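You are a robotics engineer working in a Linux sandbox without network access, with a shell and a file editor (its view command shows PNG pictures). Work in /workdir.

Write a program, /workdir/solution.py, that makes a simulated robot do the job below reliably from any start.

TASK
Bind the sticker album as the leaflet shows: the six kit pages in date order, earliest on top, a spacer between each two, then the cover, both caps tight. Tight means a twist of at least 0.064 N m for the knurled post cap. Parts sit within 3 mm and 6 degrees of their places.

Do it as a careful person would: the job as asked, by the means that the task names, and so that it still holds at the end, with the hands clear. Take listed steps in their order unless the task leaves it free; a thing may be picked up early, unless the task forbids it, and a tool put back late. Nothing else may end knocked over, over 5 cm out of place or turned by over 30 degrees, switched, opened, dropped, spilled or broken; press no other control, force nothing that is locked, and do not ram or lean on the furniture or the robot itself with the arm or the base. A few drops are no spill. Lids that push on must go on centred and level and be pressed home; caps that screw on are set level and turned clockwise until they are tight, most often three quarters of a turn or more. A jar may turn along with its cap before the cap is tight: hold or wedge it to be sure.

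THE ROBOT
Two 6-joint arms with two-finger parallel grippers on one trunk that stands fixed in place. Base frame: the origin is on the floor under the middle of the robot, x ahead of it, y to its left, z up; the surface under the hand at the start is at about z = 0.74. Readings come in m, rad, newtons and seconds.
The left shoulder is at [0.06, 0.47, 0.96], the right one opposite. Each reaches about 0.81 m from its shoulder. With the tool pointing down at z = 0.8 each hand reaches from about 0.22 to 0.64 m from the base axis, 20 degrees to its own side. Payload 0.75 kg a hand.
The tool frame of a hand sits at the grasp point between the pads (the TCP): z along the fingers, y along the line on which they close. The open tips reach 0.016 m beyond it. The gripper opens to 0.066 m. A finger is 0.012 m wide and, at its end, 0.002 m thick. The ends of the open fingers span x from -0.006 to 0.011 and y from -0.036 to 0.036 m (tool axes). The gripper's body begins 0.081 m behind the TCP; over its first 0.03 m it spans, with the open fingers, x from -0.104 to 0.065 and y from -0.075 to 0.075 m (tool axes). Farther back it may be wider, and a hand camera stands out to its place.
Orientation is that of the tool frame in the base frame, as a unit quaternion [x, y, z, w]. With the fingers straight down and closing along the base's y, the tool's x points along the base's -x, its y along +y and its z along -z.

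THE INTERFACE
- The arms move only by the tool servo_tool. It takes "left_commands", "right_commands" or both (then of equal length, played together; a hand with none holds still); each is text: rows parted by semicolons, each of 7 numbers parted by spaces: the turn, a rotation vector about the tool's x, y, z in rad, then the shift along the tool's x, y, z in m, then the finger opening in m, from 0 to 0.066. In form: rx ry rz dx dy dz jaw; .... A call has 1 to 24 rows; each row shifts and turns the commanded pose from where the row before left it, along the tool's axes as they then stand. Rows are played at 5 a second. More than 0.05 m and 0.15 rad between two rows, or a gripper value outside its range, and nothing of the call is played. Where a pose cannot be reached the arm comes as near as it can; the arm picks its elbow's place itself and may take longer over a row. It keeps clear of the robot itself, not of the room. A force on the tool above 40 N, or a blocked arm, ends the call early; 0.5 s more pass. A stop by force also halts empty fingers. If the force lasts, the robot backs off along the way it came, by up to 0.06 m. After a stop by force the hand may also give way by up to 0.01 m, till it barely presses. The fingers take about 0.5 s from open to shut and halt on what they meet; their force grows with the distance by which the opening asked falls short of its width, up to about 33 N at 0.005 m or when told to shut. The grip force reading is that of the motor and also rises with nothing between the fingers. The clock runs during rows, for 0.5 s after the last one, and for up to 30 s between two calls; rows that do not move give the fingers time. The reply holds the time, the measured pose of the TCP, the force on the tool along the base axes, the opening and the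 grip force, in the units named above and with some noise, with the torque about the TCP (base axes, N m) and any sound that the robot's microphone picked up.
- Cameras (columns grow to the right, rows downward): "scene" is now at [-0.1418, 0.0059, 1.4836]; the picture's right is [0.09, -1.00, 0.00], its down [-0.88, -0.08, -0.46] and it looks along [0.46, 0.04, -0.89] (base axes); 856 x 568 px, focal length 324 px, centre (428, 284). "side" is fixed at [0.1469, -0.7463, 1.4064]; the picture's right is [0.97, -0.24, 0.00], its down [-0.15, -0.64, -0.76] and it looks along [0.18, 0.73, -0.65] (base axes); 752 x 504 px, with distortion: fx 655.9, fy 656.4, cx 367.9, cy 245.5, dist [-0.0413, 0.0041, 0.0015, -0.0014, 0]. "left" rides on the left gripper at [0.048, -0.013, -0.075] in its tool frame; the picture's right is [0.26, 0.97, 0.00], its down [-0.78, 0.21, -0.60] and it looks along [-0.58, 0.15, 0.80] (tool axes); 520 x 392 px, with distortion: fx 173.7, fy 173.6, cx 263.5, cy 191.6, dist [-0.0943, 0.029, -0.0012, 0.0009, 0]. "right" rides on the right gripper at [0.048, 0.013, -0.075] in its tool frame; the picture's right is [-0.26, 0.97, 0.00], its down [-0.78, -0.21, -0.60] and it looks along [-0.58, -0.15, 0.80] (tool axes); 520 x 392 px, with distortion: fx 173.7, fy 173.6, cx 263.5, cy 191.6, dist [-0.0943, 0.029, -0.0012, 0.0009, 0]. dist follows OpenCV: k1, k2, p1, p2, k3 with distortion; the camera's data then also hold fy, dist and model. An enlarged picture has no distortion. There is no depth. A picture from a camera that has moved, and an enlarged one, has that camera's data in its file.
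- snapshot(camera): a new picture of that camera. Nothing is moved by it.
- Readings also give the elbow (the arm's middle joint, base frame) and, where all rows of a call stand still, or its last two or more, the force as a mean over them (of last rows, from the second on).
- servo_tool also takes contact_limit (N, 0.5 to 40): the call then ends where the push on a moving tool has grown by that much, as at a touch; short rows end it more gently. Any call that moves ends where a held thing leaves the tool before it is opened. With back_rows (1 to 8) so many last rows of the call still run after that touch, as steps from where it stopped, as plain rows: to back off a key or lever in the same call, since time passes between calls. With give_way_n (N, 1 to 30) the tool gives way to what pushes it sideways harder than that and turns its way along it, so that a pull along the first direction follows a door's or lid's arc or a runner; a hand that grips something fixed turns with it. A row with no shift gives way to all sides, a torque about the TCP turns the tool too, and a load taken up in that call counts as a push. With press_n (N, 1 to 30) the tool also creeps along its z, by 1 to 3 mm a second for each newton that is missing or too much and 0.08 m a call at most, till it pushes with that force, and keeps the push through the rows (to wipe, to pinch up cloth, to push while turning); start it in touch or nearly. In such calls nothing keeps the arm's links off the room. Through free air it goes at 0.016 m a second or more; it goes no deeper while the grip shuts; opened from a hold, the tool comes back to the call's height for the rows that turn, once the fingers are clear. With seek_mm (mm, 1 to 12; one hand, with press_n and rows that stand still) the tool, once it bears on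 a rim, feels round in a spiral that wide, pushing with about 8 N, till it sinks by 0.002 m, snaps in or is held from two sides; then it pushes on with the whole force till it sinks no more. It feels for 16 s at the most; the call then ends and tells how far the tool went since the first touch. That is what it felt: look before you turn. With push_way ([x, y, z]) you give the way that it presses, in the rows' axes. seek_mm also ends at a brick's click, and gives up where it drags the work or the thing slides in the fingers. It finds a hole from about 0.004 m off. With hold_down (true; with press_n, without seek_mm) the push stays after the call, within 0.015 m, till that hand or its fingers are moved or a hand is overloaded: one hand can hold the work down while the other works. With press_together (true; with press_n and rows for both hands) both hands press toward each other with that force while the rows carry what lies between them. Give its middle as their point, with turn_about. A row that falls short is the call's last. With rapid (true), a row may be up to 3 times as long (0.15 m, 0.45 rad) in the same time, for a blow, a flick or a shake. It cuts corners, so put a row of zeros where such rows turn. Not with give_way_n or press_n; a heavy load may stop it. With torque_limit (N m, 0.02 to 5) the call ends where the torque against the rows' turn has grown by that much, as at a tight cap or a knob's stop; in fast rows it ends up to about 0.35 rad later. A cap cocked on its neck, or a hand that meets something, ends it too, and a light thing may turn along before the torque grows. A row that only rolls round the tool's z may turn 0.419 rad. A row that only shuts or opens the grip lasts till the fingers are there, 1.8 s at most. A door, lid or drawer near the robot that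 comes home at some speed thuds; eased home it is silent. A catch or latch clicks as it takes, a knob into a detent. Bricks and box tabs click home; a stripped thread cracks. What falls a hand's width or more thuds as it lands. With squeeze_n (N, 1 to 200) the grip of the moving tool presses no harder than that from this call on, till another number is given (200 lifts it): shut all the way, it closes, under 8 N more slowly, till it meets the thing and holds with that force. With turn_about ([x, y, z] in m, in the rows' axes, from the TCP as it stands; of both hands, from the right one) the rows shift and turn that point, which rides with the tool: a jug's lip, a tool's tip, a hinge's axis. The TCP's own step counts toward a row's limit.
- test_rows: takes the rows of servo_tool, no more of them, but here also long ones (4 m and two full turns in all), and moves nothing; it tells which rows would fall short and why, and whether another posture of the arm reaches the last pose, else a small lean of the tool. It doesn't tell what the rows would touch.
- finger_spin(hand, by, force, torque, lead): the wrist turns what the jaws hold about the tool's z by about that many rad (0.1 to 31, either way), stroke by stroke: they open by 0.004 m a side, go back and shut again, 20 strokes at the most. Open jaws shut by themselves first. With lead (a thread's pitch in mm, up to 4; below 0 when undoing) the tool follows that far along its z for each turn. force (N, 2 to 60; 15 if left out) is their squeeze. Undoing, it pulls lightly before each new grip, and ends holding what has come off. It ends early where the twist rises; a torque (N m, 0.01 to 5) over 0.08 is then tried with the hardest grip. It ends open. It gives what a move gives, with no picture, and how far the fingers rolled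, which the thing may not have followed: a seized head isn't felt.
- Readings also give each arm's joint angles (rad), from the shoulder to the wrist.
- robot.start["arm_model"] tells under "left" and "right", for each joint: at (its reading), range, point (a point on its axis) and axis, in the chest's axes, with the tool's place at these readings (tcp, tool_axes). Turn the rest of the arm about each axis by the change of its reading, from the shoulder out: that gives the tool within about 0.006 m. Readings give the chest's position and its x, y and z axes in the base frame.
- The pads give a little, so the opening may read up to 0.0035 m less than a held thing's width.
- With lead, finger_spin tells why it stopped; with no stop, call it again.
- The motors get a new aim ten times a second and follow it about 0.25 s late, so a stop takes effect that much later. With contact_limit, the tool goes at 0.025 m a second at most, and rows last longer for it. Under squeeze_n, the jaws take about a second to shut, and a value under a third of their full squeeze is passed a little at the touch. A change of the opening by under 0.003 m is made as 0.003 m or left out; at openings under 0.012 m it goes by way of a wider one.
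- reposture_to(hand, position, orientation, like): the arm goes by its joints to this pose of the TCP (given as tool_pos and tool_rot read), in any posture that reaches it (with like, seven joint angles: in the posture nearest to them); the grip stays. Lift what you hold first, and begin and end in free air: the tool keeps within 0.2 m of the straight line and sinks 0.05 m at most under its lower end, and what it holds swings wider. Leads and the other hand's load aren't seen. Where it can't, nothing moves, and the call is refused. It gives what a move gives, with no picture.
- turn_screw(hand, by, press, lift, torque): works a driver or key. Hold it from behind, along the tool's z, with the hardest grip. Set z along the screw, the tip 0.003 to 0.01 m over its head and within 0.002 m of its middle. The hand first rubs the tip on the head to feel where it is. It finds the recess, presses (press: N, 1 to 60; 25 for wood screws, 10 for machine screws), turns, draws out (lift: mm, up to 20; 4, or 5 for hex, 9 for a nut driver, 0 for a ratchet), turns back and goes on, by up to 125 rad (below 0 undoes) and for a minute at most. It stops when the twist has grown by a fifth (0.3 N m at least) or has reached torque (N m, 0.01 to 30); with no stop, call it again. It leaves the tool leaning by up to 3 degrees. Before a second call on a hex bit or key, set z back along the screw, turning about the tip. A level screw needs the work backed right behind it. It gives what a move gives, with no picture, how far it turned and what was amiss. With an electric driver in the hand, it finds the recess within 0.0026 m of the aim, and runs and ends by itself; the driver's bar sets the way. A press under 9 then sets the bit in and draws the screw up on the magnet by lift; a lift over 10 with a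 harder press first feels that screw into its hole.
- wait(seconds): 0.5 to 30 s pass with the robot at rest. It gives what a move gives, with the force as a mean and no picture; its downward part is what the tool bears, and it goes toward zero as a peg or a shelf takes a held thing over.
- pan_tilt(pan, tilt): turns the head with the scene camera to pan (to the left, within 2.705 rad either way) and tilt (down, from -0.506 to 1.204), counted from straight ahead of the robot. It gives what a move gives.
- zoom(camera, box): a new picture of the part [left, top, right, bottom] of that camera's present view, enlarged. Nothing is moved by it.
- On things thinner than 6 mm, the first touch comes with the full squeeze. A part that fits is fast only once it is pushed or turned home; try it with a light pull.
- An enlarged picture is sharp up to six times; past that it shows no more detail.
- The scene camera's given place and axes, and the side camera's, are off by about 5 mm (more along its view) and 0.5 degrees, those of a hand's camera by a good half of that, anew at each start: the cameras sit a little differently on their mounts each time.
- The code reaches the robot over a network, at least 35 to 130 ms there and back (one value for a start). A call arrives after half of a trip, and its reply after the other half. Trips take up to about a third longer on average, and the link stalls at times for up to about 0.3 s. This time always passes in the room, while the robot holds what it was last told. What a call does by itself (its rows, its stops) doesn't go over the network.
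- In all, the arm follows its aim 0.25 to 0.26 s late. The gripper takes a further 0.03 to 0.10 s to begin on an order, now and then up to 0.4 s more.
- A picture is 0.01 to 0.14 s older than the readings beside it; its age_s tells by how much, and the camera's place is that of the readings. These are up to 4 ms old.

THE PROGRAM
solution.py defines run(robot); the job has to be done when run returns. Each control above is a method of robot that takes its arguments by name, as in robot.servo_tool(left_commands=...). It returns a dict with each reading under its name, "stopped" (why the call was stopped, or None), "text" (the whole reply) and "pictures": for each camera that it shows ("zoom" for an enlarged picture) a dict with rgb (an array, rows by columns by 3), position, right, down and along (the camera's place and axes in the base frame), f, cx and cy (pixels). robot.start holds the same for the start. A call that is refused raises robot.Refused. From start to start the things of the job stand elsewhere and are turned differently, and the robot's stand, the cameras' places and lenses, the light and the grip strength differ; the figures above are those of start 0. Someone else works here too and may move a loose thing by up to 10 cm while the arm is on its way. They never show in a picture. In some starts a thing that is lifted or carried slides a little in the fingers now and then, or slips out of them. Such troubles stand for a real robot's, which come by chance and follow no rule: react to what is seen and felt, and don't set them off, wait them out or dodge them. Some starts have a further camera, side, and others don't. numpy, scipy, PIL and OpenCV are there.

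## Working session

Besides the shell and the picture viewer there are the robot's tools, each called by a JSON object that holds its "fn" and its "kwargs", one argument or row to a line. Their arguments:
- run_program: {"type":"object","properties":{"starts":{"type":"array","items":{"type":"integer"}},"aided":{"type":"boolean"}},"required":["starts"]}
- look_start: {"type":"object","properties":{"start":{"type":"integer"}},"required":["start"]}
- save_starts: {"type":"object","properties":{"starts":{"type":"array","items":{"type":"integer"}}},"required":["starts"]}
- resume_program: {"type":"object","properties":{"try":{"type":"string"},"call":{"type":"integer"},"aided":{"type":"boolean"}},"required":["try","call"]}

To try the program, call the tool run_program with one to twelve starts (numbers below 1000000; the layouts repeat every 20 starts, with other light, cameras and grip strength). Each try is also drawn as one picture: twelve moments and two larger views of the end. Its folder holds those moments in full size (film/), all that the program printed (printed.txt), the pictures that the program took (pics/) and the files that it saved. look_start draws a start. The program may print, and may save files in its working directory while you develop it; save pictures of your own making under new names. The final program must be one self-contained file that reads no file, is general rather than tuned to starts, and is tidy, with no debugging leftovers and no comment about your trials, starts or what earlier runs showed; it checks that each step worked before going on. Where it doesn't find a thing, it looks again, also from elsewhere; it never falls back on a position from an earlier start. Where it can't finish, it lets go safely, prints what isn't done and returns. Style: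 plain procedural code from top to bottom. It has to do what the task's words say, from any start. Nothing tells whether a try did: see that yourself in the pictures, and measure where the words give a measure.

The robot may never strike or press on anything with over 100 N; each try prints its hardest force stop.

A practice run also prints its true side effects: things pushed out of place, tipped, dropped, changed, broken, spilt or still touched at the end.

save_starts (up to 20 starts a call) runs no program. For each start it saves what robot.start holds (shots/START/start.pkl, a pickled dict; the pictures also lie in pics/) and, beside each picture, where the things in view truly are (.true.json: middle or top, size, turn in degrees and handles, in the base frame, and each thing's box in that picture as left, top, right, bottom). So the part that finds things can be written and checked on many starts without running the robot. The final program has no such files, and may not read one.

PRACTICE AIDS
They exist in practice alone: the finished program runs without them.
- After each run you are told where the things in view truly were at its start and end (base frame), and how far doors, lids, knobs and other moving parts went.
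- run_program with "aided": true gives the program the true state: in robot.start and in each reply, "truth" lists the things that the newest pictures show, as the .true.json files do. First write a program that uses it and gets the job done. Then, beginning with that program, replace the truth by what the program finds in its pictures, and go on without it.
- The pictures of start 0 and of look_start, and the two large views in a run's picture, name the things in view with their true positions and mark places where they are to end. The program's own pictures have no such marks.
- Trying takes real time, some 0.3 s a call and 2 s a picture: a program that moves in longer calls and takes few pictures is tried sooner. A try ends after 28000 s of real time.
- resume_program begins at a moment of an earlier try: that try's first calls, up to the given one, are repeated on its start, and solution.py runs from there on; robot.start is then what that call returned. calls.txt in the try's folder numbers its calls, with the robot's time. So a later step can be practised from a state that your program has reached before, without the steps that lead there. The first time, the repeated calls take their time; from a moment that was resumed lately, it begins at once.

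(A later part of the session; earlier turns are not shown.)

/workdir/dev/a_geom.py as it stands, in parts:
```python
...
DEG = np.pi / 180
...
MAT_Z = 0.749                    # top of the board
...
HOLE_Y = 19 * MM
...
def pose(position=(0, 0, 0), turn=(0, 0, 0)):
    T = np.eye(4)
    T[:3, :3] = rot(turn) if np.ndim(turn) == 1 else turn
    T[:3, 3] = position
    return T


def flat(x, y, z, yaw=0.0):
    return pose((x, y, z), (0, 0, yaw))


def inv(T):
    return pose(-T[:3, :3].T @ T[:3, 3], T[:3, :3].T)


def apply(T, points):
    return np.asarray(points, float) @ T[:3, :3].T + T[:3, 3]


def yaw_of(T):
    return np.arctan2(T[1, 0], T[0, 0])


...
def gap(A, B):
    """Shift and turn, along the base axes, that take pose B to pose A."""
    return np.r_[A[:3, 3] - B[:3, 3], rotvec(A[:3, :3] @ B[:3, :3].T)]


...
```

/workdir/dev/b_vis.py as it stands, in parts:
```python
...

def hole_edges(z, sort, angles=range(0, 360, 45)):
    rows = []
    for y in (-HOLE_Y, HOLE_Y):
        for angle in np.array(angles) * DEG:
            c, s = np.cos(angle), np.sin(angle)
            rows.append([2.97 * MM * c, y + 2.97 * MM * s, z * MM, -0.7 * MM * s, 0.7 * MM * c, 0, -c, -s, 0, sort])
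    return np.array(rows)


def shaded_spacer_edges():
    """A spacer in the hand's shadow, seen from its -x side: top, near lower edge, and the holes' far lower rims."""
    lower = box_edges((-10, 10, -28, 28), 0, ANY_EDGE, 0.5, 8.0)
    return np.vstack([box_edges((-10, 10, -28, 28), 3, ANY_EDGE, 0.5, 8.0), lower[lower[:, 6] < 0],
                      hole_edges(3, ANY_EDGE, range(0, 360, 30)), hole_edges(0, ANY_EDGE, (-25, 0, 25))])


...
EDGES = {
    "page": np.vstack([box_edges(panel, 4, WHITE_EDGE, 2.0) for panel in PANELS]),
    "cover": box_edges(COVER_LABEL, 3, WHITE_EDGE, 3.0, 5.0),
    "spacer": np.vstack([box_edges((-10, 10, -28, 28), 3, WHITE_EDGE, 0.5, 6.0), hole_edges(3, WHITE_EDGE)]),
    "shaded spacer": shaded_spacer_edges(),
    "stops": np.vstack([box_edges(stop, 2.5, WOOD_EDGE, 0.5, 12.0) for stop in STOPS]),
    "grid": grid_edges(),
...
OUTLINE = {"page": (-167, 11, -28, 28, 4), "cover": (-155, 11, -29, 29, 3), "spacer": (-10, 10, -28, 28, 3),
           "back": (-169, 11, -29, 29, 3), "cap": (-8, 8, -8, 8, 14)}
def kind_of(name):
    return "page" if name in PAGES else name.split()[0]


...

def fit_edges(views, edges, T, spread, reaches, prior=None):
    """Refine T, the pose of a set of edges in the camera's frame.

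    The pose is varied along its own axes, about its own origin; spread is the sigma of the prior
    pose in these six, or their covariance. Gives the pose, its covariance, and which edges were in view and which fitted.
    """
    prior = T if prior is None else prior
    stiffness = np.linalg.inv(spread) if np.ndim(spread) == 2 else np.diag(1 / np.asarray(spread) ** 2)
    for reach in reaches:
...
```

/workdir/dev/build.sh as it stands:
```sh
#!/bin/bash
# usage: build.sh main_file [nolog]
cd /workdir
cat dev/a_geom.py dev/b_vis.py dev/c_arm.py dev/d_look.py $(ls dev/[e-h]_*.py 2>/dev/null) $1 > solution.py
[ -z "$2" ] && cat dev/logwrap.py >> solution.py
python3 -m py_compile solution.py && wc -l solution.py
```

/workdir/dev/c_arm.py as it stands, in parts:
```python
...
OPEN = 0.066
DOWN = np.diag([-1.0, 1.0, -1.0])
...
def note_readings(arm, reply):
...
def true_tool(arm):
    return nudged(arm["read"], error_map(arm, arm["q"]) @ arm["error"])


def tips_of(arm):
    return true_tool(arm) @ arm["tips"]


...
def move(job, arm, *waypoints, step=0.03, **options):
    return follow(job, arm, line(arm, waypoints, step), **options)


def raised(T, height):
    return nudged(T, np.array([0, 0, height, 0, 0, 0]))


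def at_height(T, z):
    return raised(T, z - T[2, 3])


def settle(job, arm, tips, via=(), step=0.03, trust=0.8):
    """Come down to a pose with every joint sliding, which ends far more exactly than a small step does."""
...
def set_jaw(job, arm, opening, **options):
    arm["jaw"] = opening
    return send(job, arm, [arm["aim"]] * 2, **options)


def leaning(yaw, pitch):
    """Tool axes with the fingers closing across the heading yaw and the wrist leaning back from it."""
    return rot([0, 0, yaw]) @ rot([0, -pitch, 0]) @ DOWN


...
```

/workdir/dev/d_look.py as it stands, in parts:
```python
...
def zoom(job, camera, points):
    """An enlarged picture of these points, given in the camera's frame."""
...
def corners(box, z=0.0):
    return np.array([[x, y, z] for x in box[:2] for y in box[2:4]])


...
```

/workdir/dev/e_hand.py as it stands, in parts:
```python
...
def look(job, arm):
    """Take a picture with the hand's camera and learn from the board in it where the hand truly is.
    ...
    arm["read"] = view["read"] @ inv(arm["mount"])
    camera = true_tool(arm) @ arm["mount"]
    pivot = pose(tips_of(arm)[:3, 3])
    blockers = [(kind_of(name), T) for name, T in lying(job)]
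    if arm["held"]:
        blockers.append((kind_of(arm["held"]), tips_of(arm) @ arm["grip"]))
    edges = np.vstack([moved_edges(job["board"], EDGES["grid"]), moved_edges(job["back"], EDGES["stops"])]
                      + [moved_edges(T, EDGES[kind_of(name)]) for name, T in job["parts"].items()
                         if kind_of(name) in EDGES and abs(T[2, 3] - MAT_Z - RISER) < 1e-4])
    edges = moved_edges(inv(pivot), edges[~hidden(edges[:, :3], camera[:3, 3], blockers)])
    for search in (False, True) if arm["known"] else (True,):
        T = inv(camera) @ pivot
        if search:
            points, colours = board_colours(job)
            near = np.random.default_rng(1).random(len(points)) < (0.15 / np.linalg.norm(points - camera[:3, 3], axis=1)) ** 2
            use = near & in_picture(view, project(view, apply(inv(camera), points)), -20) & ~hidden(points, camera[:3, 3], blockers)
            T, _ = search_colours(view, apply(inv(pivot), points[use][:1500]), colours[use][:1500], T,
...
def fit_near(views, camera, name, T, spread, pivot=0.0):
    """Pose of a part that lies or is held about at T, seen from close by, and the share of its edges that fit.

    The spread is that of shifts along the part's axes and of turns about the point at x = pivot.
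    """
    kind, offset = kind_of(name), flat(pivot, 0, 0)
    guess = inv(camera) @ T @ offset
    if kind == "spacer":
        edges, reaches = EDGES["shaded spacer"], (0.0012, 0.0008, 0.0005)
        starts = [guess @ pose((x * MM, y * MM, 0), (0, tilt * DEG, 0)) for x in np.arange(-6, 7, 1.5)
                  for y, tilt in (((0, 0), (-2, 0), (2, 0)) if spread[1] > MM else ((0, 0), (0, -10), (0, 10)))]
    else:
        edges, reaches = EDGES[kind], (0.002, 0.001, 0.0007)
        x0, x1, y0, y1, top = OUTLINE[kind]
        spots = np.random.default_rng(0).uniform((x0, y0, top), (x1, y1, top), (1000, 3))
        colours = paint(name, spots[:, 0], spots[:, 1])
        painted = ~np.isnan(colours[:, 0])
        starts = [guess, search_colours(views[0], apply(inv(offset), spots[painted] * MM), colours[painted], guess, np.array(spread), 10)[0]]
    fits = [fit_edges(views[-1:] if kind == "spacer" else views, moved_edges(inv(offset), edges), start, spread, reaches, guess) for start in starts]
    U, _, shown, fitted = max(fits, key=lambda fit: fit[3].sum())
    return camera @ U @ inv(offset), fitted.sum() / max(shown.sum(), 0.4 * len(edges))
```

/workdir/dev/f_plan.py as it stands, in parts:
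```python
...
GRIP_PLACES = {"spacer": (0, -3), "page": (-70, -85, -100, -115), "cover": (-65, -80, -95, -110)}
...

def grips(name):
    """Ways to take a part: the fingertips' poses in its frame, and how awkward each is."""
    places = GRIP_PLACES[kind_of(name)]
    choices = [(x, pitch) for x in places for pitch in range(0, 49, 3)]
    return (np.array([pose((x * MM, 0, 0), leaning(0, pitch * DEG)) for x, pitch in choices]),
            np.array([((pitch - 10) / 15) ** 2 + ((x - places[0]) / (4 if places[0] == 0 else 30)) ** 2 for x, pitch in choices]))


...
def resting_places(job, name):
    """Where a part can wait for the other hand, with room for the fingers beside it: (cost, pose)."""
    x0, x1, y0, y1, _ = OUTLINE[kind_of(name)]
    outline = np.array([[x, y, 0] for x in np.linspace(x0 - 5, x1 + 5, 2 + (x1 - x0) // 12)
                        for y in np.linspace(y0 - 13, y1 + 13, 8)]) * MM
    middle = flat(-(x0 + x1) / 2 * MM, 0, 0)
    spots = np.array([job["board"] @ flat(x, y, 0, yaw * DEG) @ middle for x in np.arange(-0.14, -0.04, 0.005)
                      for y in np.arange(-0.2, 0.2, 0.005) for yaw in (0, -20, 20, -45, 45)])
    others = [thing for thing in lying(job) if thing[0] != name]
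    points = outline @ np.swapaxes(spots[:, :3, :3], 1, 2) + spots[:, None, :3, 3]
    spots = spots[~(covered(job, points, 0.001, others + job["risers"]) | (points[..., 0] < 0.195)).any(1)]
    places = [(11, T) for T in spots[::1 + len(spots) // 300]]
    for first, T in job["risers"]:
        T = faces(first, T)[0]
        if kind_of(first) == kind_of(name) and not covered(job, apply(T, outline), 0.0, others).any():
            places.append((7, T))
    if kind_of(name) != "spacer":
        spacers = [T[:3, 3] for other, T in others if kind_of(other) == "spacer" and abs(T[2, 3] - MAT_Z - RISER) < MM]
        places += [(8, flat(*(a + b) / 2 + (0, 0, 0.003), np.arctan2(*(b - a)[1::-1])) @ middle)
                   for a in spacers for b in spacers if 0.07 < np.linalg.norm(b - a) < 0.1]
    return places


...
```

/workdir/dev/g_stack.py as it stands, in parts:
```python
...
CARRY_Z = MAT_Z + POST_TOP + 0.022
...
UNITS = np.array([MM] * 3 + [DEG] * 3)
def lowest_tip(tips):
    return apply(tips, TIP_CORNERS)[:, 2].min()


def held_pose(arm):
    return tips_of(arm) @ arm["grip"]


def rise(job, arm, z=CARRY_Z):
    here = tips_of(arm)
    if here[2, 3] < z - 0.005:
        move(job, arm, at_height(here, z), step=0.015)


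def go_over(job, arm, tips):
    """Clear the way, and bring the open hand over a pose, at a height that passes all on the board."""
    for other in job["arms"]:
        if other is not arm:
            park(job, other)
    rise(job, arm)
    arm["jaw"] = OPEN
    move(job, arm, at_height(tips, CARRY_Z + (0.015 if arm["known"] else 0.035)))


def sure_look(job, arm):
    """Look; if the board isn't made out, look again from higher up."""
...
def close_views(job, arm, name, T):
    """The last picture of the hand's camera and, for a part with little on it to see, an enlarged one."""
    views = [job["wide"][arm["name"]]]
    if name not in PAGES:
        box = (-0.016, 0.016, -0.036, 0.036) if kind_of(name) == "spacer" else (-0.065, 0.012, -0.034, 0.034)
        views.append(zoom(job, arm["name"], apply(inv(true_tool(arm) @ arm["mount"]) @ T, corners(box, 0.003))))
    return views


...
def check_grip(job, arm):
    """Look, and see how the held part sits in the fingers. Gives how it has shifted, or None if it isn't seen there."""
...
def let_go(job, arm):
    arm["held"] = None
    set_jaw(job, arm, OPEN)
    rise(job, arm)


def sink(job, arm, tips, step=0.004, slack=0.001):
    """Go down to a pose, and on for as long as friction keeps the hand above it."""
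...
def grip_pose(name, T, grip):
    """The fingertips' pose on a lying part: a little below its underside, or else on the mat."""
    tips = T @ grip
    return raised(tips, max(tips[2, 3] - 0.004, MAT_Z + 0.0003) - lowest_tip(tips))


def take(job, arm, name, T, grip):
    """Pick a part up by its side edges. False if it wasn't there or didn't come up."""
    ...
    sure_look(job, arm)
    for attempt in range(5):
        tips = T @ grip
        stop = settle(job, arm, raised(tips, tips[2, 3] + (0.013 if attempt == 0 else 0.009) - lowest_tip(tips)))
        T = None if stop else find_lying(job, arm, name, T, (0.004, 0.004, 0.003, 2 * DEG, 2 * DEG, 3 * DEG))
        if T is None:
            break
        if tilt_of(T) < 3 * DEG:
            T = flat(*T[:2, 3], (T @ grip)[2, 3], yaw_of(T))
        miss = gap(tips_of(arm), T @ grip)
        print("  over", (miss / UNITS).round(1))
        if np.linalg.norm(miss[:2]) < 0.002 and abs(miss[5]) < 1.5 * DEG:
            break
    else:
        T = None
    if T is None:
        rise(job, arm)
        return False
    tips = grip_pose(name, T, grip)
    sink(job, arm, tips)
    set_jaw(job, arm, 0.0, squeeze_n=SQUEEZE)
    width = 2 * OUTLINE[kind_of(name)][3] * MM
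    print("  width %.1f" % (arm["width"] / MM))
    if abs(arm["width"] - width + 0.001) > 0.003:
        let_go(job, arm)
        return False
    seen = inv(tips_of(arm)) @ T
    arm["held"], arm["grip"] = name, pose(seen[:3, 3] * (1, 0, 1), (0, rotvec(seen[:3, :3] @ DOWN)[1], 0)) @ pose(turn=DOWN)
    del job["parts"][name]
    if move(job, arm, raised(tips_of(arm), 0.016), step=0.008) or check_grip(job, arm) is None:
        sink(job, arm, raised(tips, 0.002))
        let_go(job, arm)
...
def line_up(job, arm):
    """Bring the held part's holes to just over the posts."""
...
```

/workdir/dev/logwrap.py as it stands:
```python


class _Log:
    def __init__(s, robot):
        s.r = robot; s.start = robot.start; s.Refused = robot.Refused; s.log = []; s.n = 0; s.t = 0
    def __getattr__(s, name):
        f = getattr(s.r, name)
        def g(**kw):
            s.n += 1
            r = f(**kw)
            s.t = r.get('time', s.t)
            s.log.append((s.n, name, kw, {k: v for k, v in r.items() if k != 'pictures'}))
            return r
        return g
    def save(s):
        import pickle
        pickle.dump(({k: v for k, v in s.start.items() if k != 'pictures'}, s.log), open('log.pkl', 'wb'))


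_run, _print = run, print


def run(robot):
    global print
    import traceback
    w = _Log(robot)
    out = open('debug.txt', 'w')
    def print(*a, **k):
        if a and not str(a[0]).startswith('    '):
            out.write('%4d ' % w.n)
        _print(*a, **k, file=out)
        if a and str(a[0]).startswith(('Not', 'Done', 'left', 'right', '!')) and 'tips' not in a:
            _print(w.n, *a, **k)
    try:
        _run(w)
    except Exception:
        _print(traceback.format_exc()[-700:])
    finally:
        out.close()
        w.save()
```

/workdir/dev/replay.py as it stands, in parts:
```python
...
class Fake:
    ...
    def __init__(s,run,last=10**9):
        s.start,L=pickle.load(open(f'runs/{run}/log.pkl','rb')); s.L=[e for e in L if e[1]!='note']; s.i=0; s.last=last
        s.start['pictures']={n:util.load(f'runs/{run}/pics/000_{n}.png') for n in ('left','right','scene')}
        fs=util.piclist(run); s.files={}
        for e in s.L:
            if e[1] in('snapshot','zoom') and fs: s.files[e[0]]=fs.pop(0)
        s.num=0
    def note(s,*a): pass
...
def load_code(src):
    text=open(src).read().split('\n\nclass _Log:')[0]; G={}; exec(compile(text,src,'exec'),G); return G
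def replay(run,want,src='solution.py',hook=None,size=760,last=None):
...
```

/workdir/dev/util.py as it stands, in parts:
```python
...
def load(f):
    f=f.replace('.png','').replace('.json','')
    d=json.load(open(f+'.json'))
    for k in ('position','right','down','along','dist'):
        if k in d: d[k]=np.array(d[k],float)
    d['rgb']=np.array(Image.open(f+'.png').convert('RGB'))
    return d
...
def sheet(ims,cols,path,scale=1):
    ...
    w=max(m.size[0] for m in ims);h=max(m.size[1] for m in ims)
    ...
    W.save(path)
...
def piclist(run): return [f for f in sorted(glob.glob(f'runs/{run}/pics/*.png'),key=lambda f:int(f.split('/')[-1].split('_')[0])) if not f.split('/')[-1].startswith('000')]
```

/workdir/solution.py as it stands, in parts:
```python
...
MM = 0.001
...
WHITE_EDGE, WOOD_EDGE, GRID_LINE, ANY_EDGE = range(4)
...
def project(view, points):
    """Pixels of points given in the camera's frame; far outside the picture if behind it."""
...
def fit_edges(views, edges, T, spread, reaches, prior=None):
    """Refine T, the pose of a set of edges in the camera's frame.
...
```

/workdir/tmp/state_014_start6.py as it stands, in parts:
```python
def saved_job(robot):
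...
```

```bash
cd /workdir; cat > dev/exp8.py <<'E'


def cap_zoom(job, arm, T, r=0.018):
    camera = true_tool(arm) @ arm["mount"]
    return zoom(job, arm["name"], apply(inv(camera) @ T, [[x, y, z] for x in (-r, r) for y in (-r, r) for z in (-0.008, 0.018)]))


def run(robot):
    np.set_printoptions(suppress=True, precision=2, linewidth=200)
    job = saved_job(robot)
    arm = job["arms"][1]
    T = job["parts"]["cap 0"]
    post = job["posts"] @ flat(0, -HOLE_Y, 0)
    for pitch, yaw in ((0, 0), (22, 30), (40, 40)):
        grip = pose((0, 0, 0.0095), leaning(yaw * DEG, pitch * DEG)) @ pose((0, 0, 0.005))
        grip = raised(grip, 0.004 - lowest_tip(grip))
        go_over(job, arm, T @ grip)
        arm["jaw"] = 0.034
        sure_look(job, arm)
        for k in range(2):
            settle(job, arm, raised(T @ grip, 0.016))
        look(job, arm)
        cap_zoom(job, arm, T)
        print("RES hover", (gap(tips_of(arm), T @ grip) / UNITS).round(1))
        settle(job, arm, raised(T @ grip, 0.001))
        look(job, arm)
        cap_zoom(job, arm, T)
        set_jaw(job, arm, 0.0, squeeze_n=14)
        print("RES shut", (gap(tips_of(arm), T @ grip) / UNITS).round(1), arm["width"])
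        seen = inv(T) @ tips_of(arm)
        move(job, arm, raised(tips_of(arm), 0.016), step=0.008)
        look(job, arm)
        cap_zoom(job, arm, tips_of(arm) @ inv(seen))
        rise(job, arm)
        move(job, arm, raised(post, 0.062) @ seen)
        look(job, arm)
        settle(job, arm, raised(post, 0.046) @ seen)
        look(job, arm)
        cap_zoom(job, arm, raised(post, 0.040))
        rise(job, arm, MAT_Z + 0.07)
        move(job, arm, raised(T, 0.062) @ seen)
        settle(job, arm, raised(T, 0.008) @ seen)
        settle(job, arm, raised(T, 0.005) @ seen)
        sink(job, arm, T @ seen)
        T = flat(*(tips_of(arm) @ inv(seen))[:2, 3], MAT_Z)
        job["parts"]["cap 0"] = T
        set_jaw(job, arm, 0.034)
        rise(job, arm)
E
cat tmp/state_014_start6.py dev/exp8.py > tmp/m.py; dev/build.sh tmp/m.py
```

```text
1298 solution.py
```

{"fn": "resume_program", "kwargs": {
  "try": "014_start6",
  "call": 482
}}

```text
start 6: the program ran to its end; ended at 667 s after 78 calls; force stops 0; side effects: none; picture: runs/015_start6/film.png
truly, at the start (base frame, m): green winter kit page middle [0.441, 0.15, 0.759], turned -90.0 degrees; spacer strip middle [0.29, 0.23, 0.758], turned -90.0 degrees; purple moon kit page middle [0.441, -0.29, 0.759], turned -90.0 degrees; spacer strip middle [0.29, 0.14, 0.758], turned -90.0 degrees; orange pumpkin kit page middle [0.441, -0.026, 0.759], turned -90.0 degrees; spacer strip middle [0.29, 0.05, 0.758], turned -90.0 degrees; brown acorn kit page middle [0.441, 0.238, 0.759], turned -90.0 degrees; spacer strip middle [0.29, -0.28, 0.758], turned -90.0 degrees; blue school kit page middle [0.441, -0.378, 0.759], turned -90.0 degrees; spacer strip middle [0.29, -0.37, 0.758],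 turned -90.0 degrees; red apple kit page middle [0.441, 0.062, 0.759], turned -90.0 degrees; album front cover middle [0.447, -0.202, 0.757], turned -90.0 degrees; knurled post cap middle [0.285, -0.079, 0.756], turned 90.0 degrees; knurled post cap middle [0.285, -0.149, 0.756], turned 90.0 degrees; album board middle [0.39, -0.07, 0.748], turned -90.0 degrees; album back cover middle [0.44, -0.114, 0.769], turned -90.0 degrees
truly, at the end (base frame, m): green winter kit page middle [0.441, -0.114, 0.754], turned -90.0 degrees; spacer strip middle [0.519, -0.113, 0.771], turned -90.0 degrees; purple moon kit page middle [0.441, -0.114, 0.758], turned -90.0 degrees; spacer strip middle [0.519, -0.113, 0.767], turned -89.0 degrees; orange pumpkin kit page middle [0.441, -0.114, 0.762], turned -89.0 degrees; spacer strip middle [0.519, -0.113, 0.763], turned -89.0 degrees; brown acorn kit page middle [0.441, -0.115, 0.766], turned -90.0 degrees; spacer strip middle [0.519, -0.113, 0.754], turned -90.0 degrees; blue school kit page middle [0.441, -0.113, 0.77], turned -91.0 degrees; spacer strip middle [0.519, -0.114, 0.759], turned -90.0 degrees; red apple kit page middle [0.441, -0.114, 0.775], turned -90.0 degrees; album front cover middle [0.447, -0.114, 0.777], turned -90.0 degrees; knurled post cap middle [0.285, -0.079, 0.756], turned 90.0 degrees; knurled post cap middle [0.285, -0.146, 0.756], turned 90.0 degrees; album board middle [0.39, -0.07, 0.748], turned -90.0 degrees; album back cover middle [0.44, -0.114, 0.769], turned -90.0 degrees
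```

```bash
cd /workdir; grep RES runs/015_start6/debug.txt; ls runs/015_start6/pics | tail -5; ls runs/015_start6/pics | wc -l; python3 - <<'E'
import sys,glob; sys.path.insert(0,'/workdir/dev'); import util
fs=[f for f in util.piclist('015_start6') if 'zoom' in f][-12:]
print(fs[0],fs[-1])
util.sheet(fs,4,'/workdir/tmp/a.png',0.9)
E
```

```text
   6 RES hover [-0.4  0.1 17.4  0.4 -0.1 -0.2]
  10 RES shut [ 1.3  2.7 -0.2  0.2 -0.3 -0.1] 0.0155
  32 RES hover [-1.   0.1 14.6  0.1 -0.   0.1]
  36 RES shut [ 0.2  2.5  1.3  0.3 -0.1  0.1] 0.0152
  58 RES hover [-0.9 -1.5 15.3 -0.2  0.3  0.2]
  62 RES shut [ 0.6 -2.2 14.1 -0.4  0.2 -0.3] 0.0
600_right.png
602_right.json
602_right.png
603_zoom.json
603_zoom.png
62
runs/015_start6/pics/536_zoom.png runs/015_start6/pics/603_zoom.png
```

View /workdir/tmp/a.png

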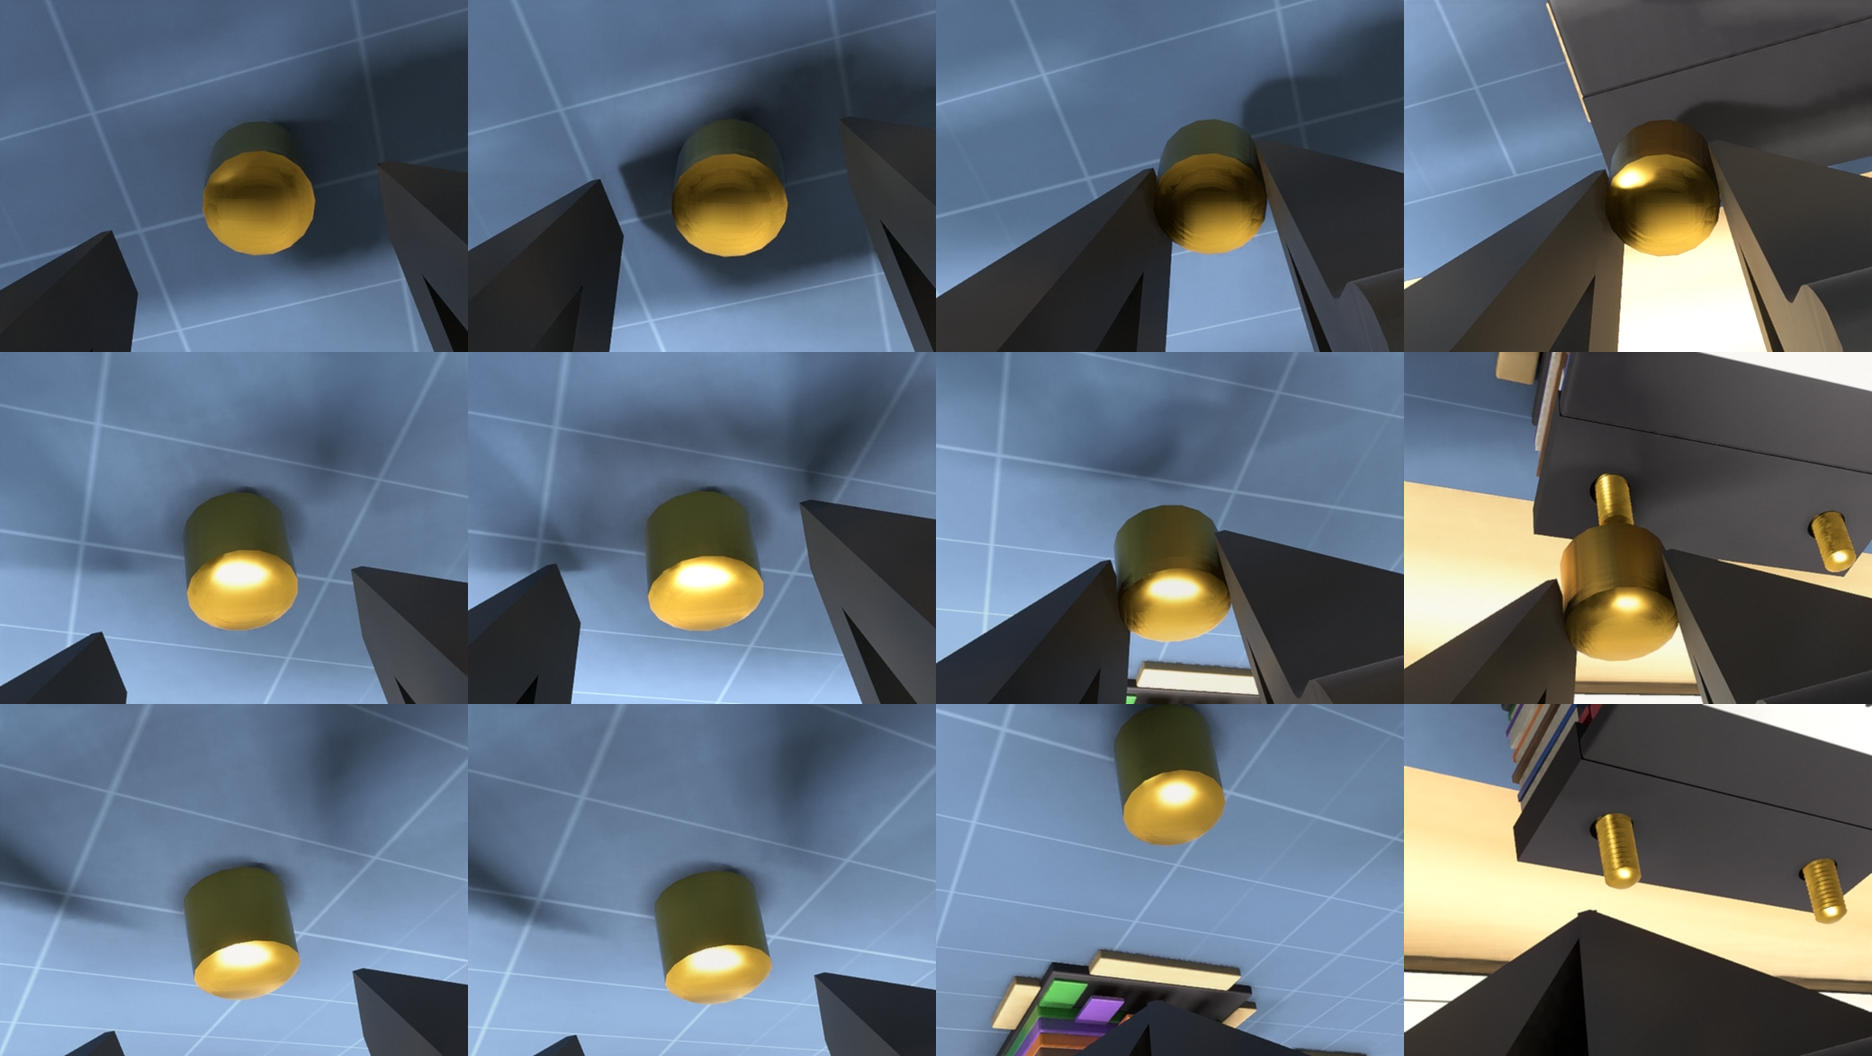

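```bash
cd /workdir; ls runs/015_start6/pics | head -12 | tr '\n' ' '; python3 - <<'E'
import pickle
s,L=pickle.load(open('/workdir/runs/015_start6/log.pkl','rb')); print(list(s))
for n,c,k,r in L:
    if n in (59,62): print(r['text'][:600])
E
cat > dev/an12.py <<'E'
import sys,pickle,copy; sys.path.insert(0,'/workdir/dev'); import replay
S=[]
def hook(G):
    cz=G['cap_zoom']
    def f(job,arm,T,r=0.018):
        v=cz(job,arm,T,r); S.append(dict(view=v,wide=job['wide'][arm['name']],camera=G['true_tool'](arm)@arm['mount'],T=T,tips=G['tips_of'](arm),posts=job['posts'])); return v
    G['cap_zoom']=f; G['print']=lambda *a,**k:None
replay.replay(sys.argv[1],[],f'runs/{sys.argv[1]}/solution.py',hook)
pickle.dump(S,open('tmp/caps.pkl','wb')); print(len(S))
E
python3 dev/an12.py 015_start6
```

```text
530_zoom.json 530_zoom.png 532_right.json 532_right.png 535_right.json 535_right.png 536_zoom.json 536_zoom.png 538_right.json 538_right.png 539_zoom.json 539_zoom.png ['stopped', 'text', 'time', 'left_tool_pos', 'left_tool_rot', 'left_contact_force', 'left_torque', 'left_gripper_width', 'left_grip_force', 'left_joint angles', 'left_elbow', 'right_tool_pos', 'right_tool_rot', 'right_contact_force', 'right_torque', 'right_gripper_width', 'right_grip_force', 'right_joint angles', 'right_elbow', 'chest position', 'chest axes', 'head pan, tilt', '5.74 times; it has an f, cx and cy of its own', 'arm_model']
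time: 648.1
left_tool_pos: [0.2739, 0.4891, 0.9955]
left_tool_rot: [-0.006, 1.0, -0.002, 0.011]
left_contact_force: [0.2, 0.0, 0.1]
left_torque: [0.01, 0.02, -0.01]
left_gripper_width: 0.0655
left_grip_force: 0.0
left_joint angles: [-0.096, -0.473, 0.0, 2.243, 0.007, 1.351, -0.086]
left_elbow: [-0.023, 0.462, 1.254]
right_tool_pos: [0.2733, -0.1474, 0.7865]
right_tool_rot: [-0.338, 0.875, 0.121, 0.324]
right_contact_force: [0.6, -0.3, 1.1]
right_torque: [0.04, -0.05, 0.02]
right_gripper_width: 0.034
right_grip_force: 0.1
right_joint angles: [1.114, 0.356, 0.0, 2.433, -2.456, 0.398, 2.786]
righ
time: 650.8
left_tool_pos: [0.2739, 0.4891, 0.9955]
left_tool_rot: [-0.006, 1.0, -0.002, 0.011]
left_contact_force: [0.1, -0.4, -0.8]
left_mean force: [0.07, -0.04, -0.31]
left_torque: [-0.01, 0.02, 0.02]
left_gripper_width: 0.0655
left_grip_force: 0.1
left_joint angles: [-0.096, -0.473, 0.0, 2.243, 0.007, 1.351, -0.086]
left_elbow: [-0.023, 0.462, 1.254]
right_tool_pos: [0.2729, -0.1486, 0.7854]
right_tool_rot: [-0.338, 0.877, 0.117, 0.322]
right_contact_force: [0.4, -0.6, 0.9]
right_mean force: [0.19, -0.1, 0.83]
right_torque: [-0.03, 0.04, 0.03]
right_gripper_width: 0.0
right_grip_force: 0.Traceback (most recent call last):
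  File "/workdir/dev/an12.py", line 8, in <module>
    replay.replay(sys.argv[1],[],f'runs/{sys.argv[1]}/solution.py',hook)
    ~~~~~~~~~~~~~^^^^^^^^^^^^^^^^^^^^^^^^^^^^^^^^^^^^^^^^^^^^^^^^^^^^^^^
  File "/workdir/dev/replay.py", line 48, in replay
    try: G['run'](Fake(run,last or (max(want) if want else 10**9)))
                  ~~~~^^^^^^^^^^^^^^^^^^^^^^^^^^^^^^^^^^^^^^^^^^^^
  File "/workdir/dev/replay.py", line 9, in __init__
    s.start['pictures']={n:util.load(f'runs/{run}/pics/000_{n}.png') for n in ('left','right','scene')}
                           ~~~~~~~~~^^^^^^^^^^^^^^^^^^^^^^^^^^^^^^^^
  File "/workdir/dev/util.py", line 6, in load
    d=json.load(open(f+'.json'))
                ~~~~^^^^^^^^^^^
FileNotFoundError: [Errno 2] No such file or directory: 'runs/015_start6/pics/000_left.json'
```

```bash
cd /workdir; python3 - <<'E'
s=open('dev/replay.py').read()
s=s.replace("""        s.start['pictures']={n:util.load(f'runs/{run}/pics/000_{n}.png') for n in ('left','right','scene')}
        fs=util.piclist(run); s.files={}
""","""        fs=util.piclist(run); s.files={}
        if os.path.exists(f'runs/{run}/pics/000_left.png'): s.start['pictures']={n:util.load(f'runs/{run}/pics/000_{n}.png') for n in ('left','right','scene')}
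        else: fs=fs[len(fs)-sum(e[1] in('snapshot','zoom') for e in s.L):]
""")
open('dev/replay.py','w').write(s)
E
python3 dev/an12.py 015_start6; python3 - <<'E'
import pickle
s,L=pickle.load(open('/workdir/runs/015_start6/log.pkl','rb'))
for n,c,k,r in L:
    if n in (59,): print(r['text'][600:])
E
cat > dev/an13.py <<'E'
import sys,pickle; sys.path.insert(0,'/workdir/dev'); import replay,util
globals().update(replay.load_code('solution.py')); np.set_printoptions(suppress=True,precision=2,linewidth=200)
S=pickle.load(open('tmp/caps.pkl','rb'))
def ring(r,z,angles):
    return np.array([[r*MM*c,r*MM*s,z*MM,-.7*MM*s,.7*MM*c,0,c,s,0,ANY_EDGE] for c,s in [(np.cos(a*DEG),np.sin(a*DEG)) for a in angles]])
ims=[]
for i in (0,1,4,5,8,9):
    s=S[i]; v=s['view']; cam=s['camera']
    d=s['T'][:3,3]-cam[:3,3]; T=flat(*s['T'][:3,3],np.arctan2(d[1],d[0]))
    best=[]
    for r in (7.7,7.85,8,8.15):
      for h in (11,11.5,12,12.5,13,13.5):
        E=np.vstack([ring(r,h,range(0,360,15)),ring(r,0,range(120,241,15))])
        fits=[fit_edges([v],E,inv(cam)@T@flat(x*MM,y*MM,0),[.004,.004,1e-4,1e-4,1e-4,1e-4],(.0015,.0008,.0005)) for x in(-2,0,2) for y in (-2,0,2)]
        U,_,sh,fi=max(fits,key=lambda f:f[3].sum()); best.append((fi.sum(),r,h,U,E))
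    best.sort(key=lambda b:-b[0]); print(i,[b[:3] for b in best[:5]],gap(cam@best[0][3],T)[:3]*1e3)
    im=v['rgb'].astype(np.uint8).copy(); U,E=best[0][3:]
    for p in project(v,apply(U,E[:,:3])): cv2.circle(im,tuple(int(round(x)) for x in p),1,(255,0,0),-1)
    ims.append(cv2.resize(im[100:350,140:400],None,fx=2,fy=2))
util.sheet(ims,3,'tmp/a.png')
E
python3 dev/an13.py
```

```text
12
t_elbow: [0.1309, -0.3259, 1.2199]
right hand out of reach, approached as far as the arm can: row 1 (row 1: the arm would meet the robot's body; short by 0.011 m and 0.017 rad)
right joints allow a turn about the tool's z of: [0.175, 0.0]
chest position: [0.0002, 0.0001, 0.96]
chest axes: [[1.0, 0.0, 0.0], [0.0, 1.0, 0.0], [0.0, 0.0, 1.0]]
head pan, tilt: [0.0, 0.92]
0 [(np.int64(30), 7.85, 12), (np.int64(30), 7.85, 12.5), (np.int64(30), 8, 11.5), (np.int64(30), 8, 12), (np.int64(30), 8, 12.5)] [0.2  1.12 0.1 ]
1 [(np.int64(33), 7.85, 12), (np.int64(33), 7.85, 12.5), (np.int64(33), 8, 11.5), (np.int64(33), 8, 12), (np.int64(33), 8, 12.5)] [-0.01  1.01  0.12]
4 [(np.int64(32), 7.85, 12), (np.int64(32), 8, 12), (np.int64(27), 7.85, 12.5), (np.int64(26), 7.7, 12.5), (np.int64(26), 7.85, 13)] [0.56 3.34 0.17]
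5 [(np.int64(33), 7.85, 12), (np.int64(33), 8, 12), (np.int64(26), 7.7, 13), (np.int64(26), 7.85, 13), (np.int64(26), 8, 11.5)] [0.26 3.1  0.17]
8 [(np.int64(29), 8, 12), (np.int64(28), 7.85, 12), (np.int64(24), 7.7, 12), (np.int64(24), 7.85, 13), (np.int64(24), 8.15, 12)] [ 1.88  4.11 -0.1 ]
9 [(np.int64(24), 7.85, 13), (np.int64(23), 7.7, 13), (np.int64(20), 7.85, 13.5), (np.int64(19), 7.7, 13.5), (np.int64(19), 8, 13)] [ 0.67  3.8  -0.07]
```

View /workdir/tmp/a.png

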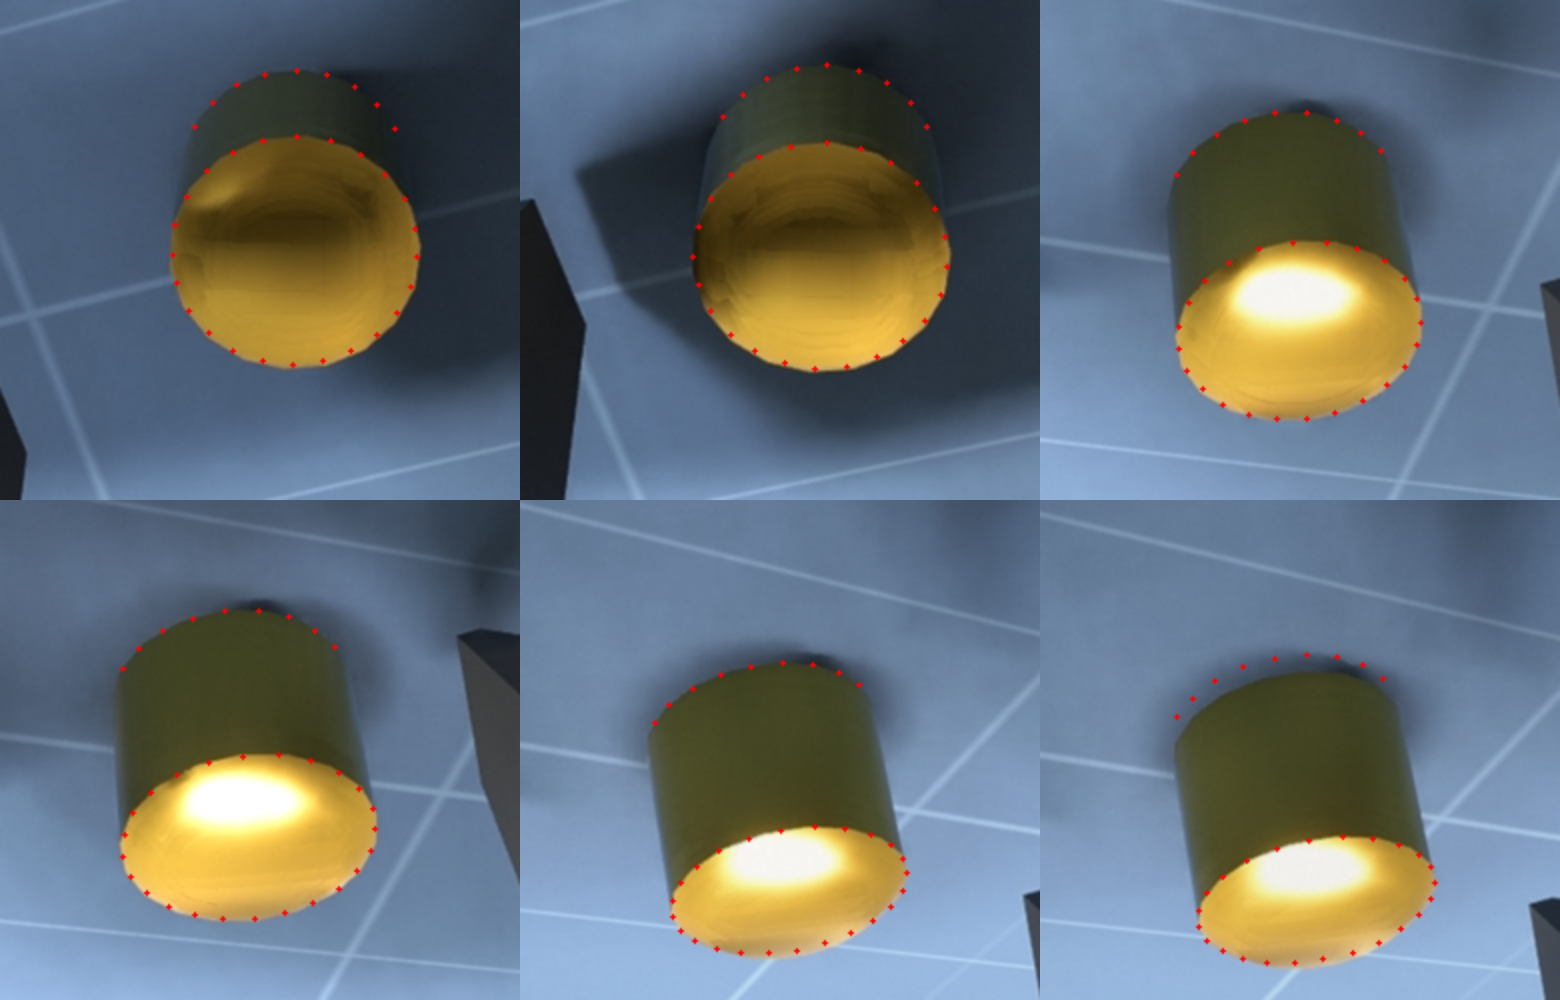

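```bash
cd /workdir
python3 - <<'E'
def sub(f,a,b,n=1):
    s=open(f).read(); assert a in s,(f,a); open(f,'w').write(s.replace(a,b) if n==0 else s.replace(a,b,n))
f='dev/b_vis.py'
s=open(f).read()
a=s.index('def hole_edges'); b=s.index('def shaded_spacer_edges')
s=s[:a]+'''def ring_edges(y, z, radius, sort, angles):
    return np.array([np.r_[np.array([radius * c, y + radius * s, z, -0.7 * s, 0.7 * c, 0]) * MM, -c, -s, 0, sort]
                     for c, s in zip(np.cos(np.radians(angles)), np.sin(np.radians(angles)))])


def hole_edges(z, sort, angles=range(0, 360, 45)):
    return np.vstack([ring_edges(y / MM, z, 2.97, sort, angles) for y in (-HOLE_Y, HOLE_Y)])


'''+s[b:]
s=s.replace('''    "stops": np.vstack''','''    "cap": np.vstack([ring_edges(0, 12, 7.95, ANY_EDGE, range(0, 360, 15)), ring_edges(0, 0, 7.95, ANY_EDGE, range(120, 241, 10))]),
    "stops": np.vstack''')
open(f,'w').write(s)
sub('dev/e_hand.py','if kind_of(name) in EDGES and abs','if abs')
sub('dev/e_hand.py','''    if kind == "spacer":
        edges, reaches = EDGES["shaded spacer"], (0.0012, 0.0008, 0.0005)
''','''    if kind in ("spacer", "cap"):
        edges, reaches, views = EDGES["shaded spacer" if kind == "spacer" else kind], (0.0012, 0.0008, 0.0005), views[-1:]
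''')
sub('dev/e_hand.py','fit_edges(views[-1:] if kind == "spacer" else views, ','fit_edges(views, ')
sub('dev/f_plan.py','''    places = GRIP_PLACES[kind_of(name)]
''','''    if kind_of(name) == "cap":
        return np.array([cap_grip(pitch * DEG) for pitch in range(0, 49, 3)]), np.zeros(17)
    places = GRIP_PLACES[kind_of(name)]
''')
sub('dev/f_plan.py','''def grips(name):''','''def cap_grip(pitch):
    """The fingertips' pose on a cap: the pads' middle on its axis, the tips clear of what it stands on."""
    return pose((0, 0, 0.0095 + 0.002 * np.sin(pitch)), leaning(0, pitch)) @ pose((0, 0, 0.0055))


def grips(name):''')
s=open('dev/f_plan.py').read()
a=s.index('    if kind_of(name) != "spacer":\n        spacers'); b=s.index('    return places')
open('dev/f_plan.py','w').write(s[:a]+s[b:])
f='dev/g_stack.py'
sub(f,'''def go_over(job, arm, tips):''','''def go_over(job, arm, tips, opening=OPEN):''')
sub(f,'''    arm["jaw"] = OPEN
    move(job, arm, at_height(tips, CARRY_Z +''','''    arm["jaw"] = opening
    move(job, arm, at_height(tips, CARRY_Z +''')
sub(f,'''        box = (-0.016, 0.016, -0.036, 0.036) if kind_of(name) == "spacer" else (-0.065, 0.012, -0.034, 0.034)
        views.append(zoom(job, arm["name"], apply(inv(true_tool(arm) @ arm["mount"]) @ T, corners(box, 0.003))))
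''','''        box = CLOSE_BOX[kind_of(name)]
        points = np.vstack([corners(box, z) for z in (0, OUTLINE[kind_of(name)][4])]) * MM
        views.append(zoom(job, arm["name"], apply(inv(true_tool(arm) @ arm["mount"]) @ T, points)))
''')
sub(f,'UNITS = ','''CLOSE_BOX = {"spacer": (-16, 16, -36, 36), "cover": (-65, 12, -34, 34), "cap": (-16, 16, -16, 16)}
UNITS = ''')
sub(f,'''    tips = T @ grip
    return raised(tips, max(''','''    tips = T @ grip
    return tips if kind_of(name) == "cap" else raised(tips, max(''')
sub(f,'''    go_over(job, arm, T @ grip)
''','''    width = 2 * OUTLINE[kind_of(name)][3] * MM
    go_over(job, arm, T @ grip, min(width + 0.016, OPEN))
''')
sub(f,'''    width = 2 * OUTLINE[kind_of(name)][3] * MM
    print("  width''','''    print("  width''')
sub(f,'T = flat(*T[:2, 3], (T @ grip)[2, 3], yaw_of(T))','T = flat(*T[:2, 3], apply(T, (grip[0, 3], 0, 0))[2], yaw_of(T))')
sub(f,'''    arm["held"] = None
    set_jaw(job, arm, OPEN)
''','''    arm["held"] = None
    set_jaw(job, arm, min(arm["width"] + 0.014, OPEN))
''')
E
cat > dev/exp9.py <<'E'


def see_cap(job, arm, post, z):
    T = flat(*post[:2, 3], MAT_Z + z, yaw_of(tips_of(arm) @ pose(turn=DOWN)))
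    best = None
    _, camera = sure_look(job, arm)
    views = close_views(job, arm, "cap", T)
    U, share = max((fit_near(views, camera, "cap", raised(T, dz), (0.001, 0.001, 0.004, 3 * DEG, 3 * DEG, 0.1 * DEG)) for dz in (0, -0.004, 0.004)), key=lambda f: f[1])
    print("RES cap at %.2f" % share, (gap(U, flat(*post[:2, 3], MAT_Z, yaw_of(T))) / UNITS).round(2))
    return U[2, 3] - MAT_Z


def run(robot):
    np.set_printoptions(suppress=True, precision=2, linewidth=200)
    job = saved_job(robot)
    arm = job["arms"][1]
    name = "cap 0"
    post = job["posts"] @ flat(0, -HOLE_Y, 0)
    T = job["parts"][name]
    print("RES take", take(job, arm, name, T, cap_grip(0)), (gap(inv(arm["grip"]), cap_grip(0)) / UNITS).round(1))
    rise(job, arm, CARRY_Z + 0.004)
    move(job, arm, at_height(post, CARRY_Z + 0.004) @ inv(arm["grip"]))
    check_grip(job, arm)
    keep = job["posts"]
    job["posts"] = post
    settle(job, arm, raised(post, 0.049) @ inv(arm["grip"]))
    check_grip(job, arm)
    print("RES lined", line_up(job, arm))
    job["posts"] = keep
    for z in (37, 34, 31, 28):
        move(job, arm, raised(post, z * MM) @ inv(arm["grip"]), step=0.0015)
        check_grip(job, arm)
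        print("RES down", z, (gap(held_pose(arm), post) / UNITS).round(1), arm["force"])
        if held_pose(arm)[2, 3] - MAT_Z > (z + 2.5) * MM:
            break
    z = held_pose(arm)[2, 3] - MAT_Z
    arm["held"] = None
    set_jaw(job, arm, 0.028)
    z = see_cap(job, arm, post, z)
    for k in range(5):
        tips = raised(post, z) @ cap_grip(0)
        for n in range(2):
            settle(job, arm, tips, trust=0.5)
        print("RES at", (gap(tips_of(arm), tips) / UNITS).round(1))
        reply = robot.finger_spin(hand="right", by=3.0 if k == 0 else 6.0, force=10, lead=0.8)
        print("RES spin", reply["stopped"], [l for l in reply["text"].split("\n") if not l.startswith(("left", "right_", "chest", "head"))], reply["right_torque"])
        note_readings(arm, reply)
        arm["aim"], arm["way"], arm["jaw"] = arm["read"], np.zeros(6), 0.028
        z = see_cap(job, arm, post, z)
    rise(job, arm)
E
cat tmp/state_014_start6.py dev/exp9.py > tmp/m.py; dev/build.sh tmp/m.py
```

```text
1306 solution.py
```

{"fn": "resume_program", "kwargs": {
  "try": "014_start6",
  "call": 482
}}

```text
start 6: the program ran to its end; ended at 828 s after 60 calls; force stops 0; side effects: none; picture: runs/016_start6/film.png
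truly, at the start (base frame, m): green winter kit page middle [0.441, 0.15, 0.759], turned -90.0 degrees; spacer strip middle [0.29, 0.23, 0.758], turned -90.0 degrees; purple moon kit page middle [0.441, -0.29, 0.759], turned -90.0 degrees; spacer strip middle [0.29, 0.14, 0.758], turned -90.0 degrees; orange pumpkin kit page middle [0.441, -0.026, 0.759], turned -90.0 degrees; spacer strip middle [0.29, 0.05, 0.758], turned -90.0 degrees; brown acorn kit page middle [0.441, 0.238, 0.759], turned -90.0 degrees; spacer strip middle [0.29, -0.28, 0.758], turned -90.0 degrees; blue school kit page middle [0.441, -0.378, 0.759], turned -90.0 degrees; spacer strip middle [0.29, -0.37, 0.758], turned -90.0 degrees; red apple kit page middle [0.441, 0.062, 0.759], turned -90.0 degrees; album front cover middle [0.447, -0.202, 0.757], turned -90.0 degrees; knurled post cap middle [0.285, -0.079, 0.756], turned 90.0 degrees; knurled post cap middle [0.285, -0.149, 0.756], turned 90.0 degrees; album board middle [0.39, -0.07, 0.748], turned -90.0 degrees; album back cover middle [0.44, -0.114, 0.769], turned -90.0 degrees
truly, at the end (base frame, m): green winter kit page middle [0.442, -0.114, 0.754], turned -90.0 degrees; purple moon kit page middle [0.441, -0.115, 0.758], turned -90.0 degrees; orange pumpkin kit page middle [0.441, -0.115, 0.762], turned -90.0 degrees; brown acorn kit page middle [0.441, -0.115, 0.766], turned -90.0 degrees; spacer strip middle [0.52, -0.113, 0.754], turned -90.0 degrees; blue school kit page middle [0.441, -0.113, 0.77], turned -91.0 degrees; red apple kit page middle [0.441, -0.113, 0.775], turned -90.0 degrees; album front cover middle [0.447, -0.113, 0.777], turned -90.0 degrees; knurled post cap middle [0.285, -0.079, 0.756], turned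 90.0 degrees; knurled post cap middle [0.519, -0.133, 0.789], turned 65.0 degrees; album back cover middle [0.44, -0.114, 0.769], turned -90.0 degrees; album board middle [0.39, -0.07, 0.748], turned -90.0 degrees; album leaflet middle [0.71, -0.011, 0.873], turned -83.0 degrees
```

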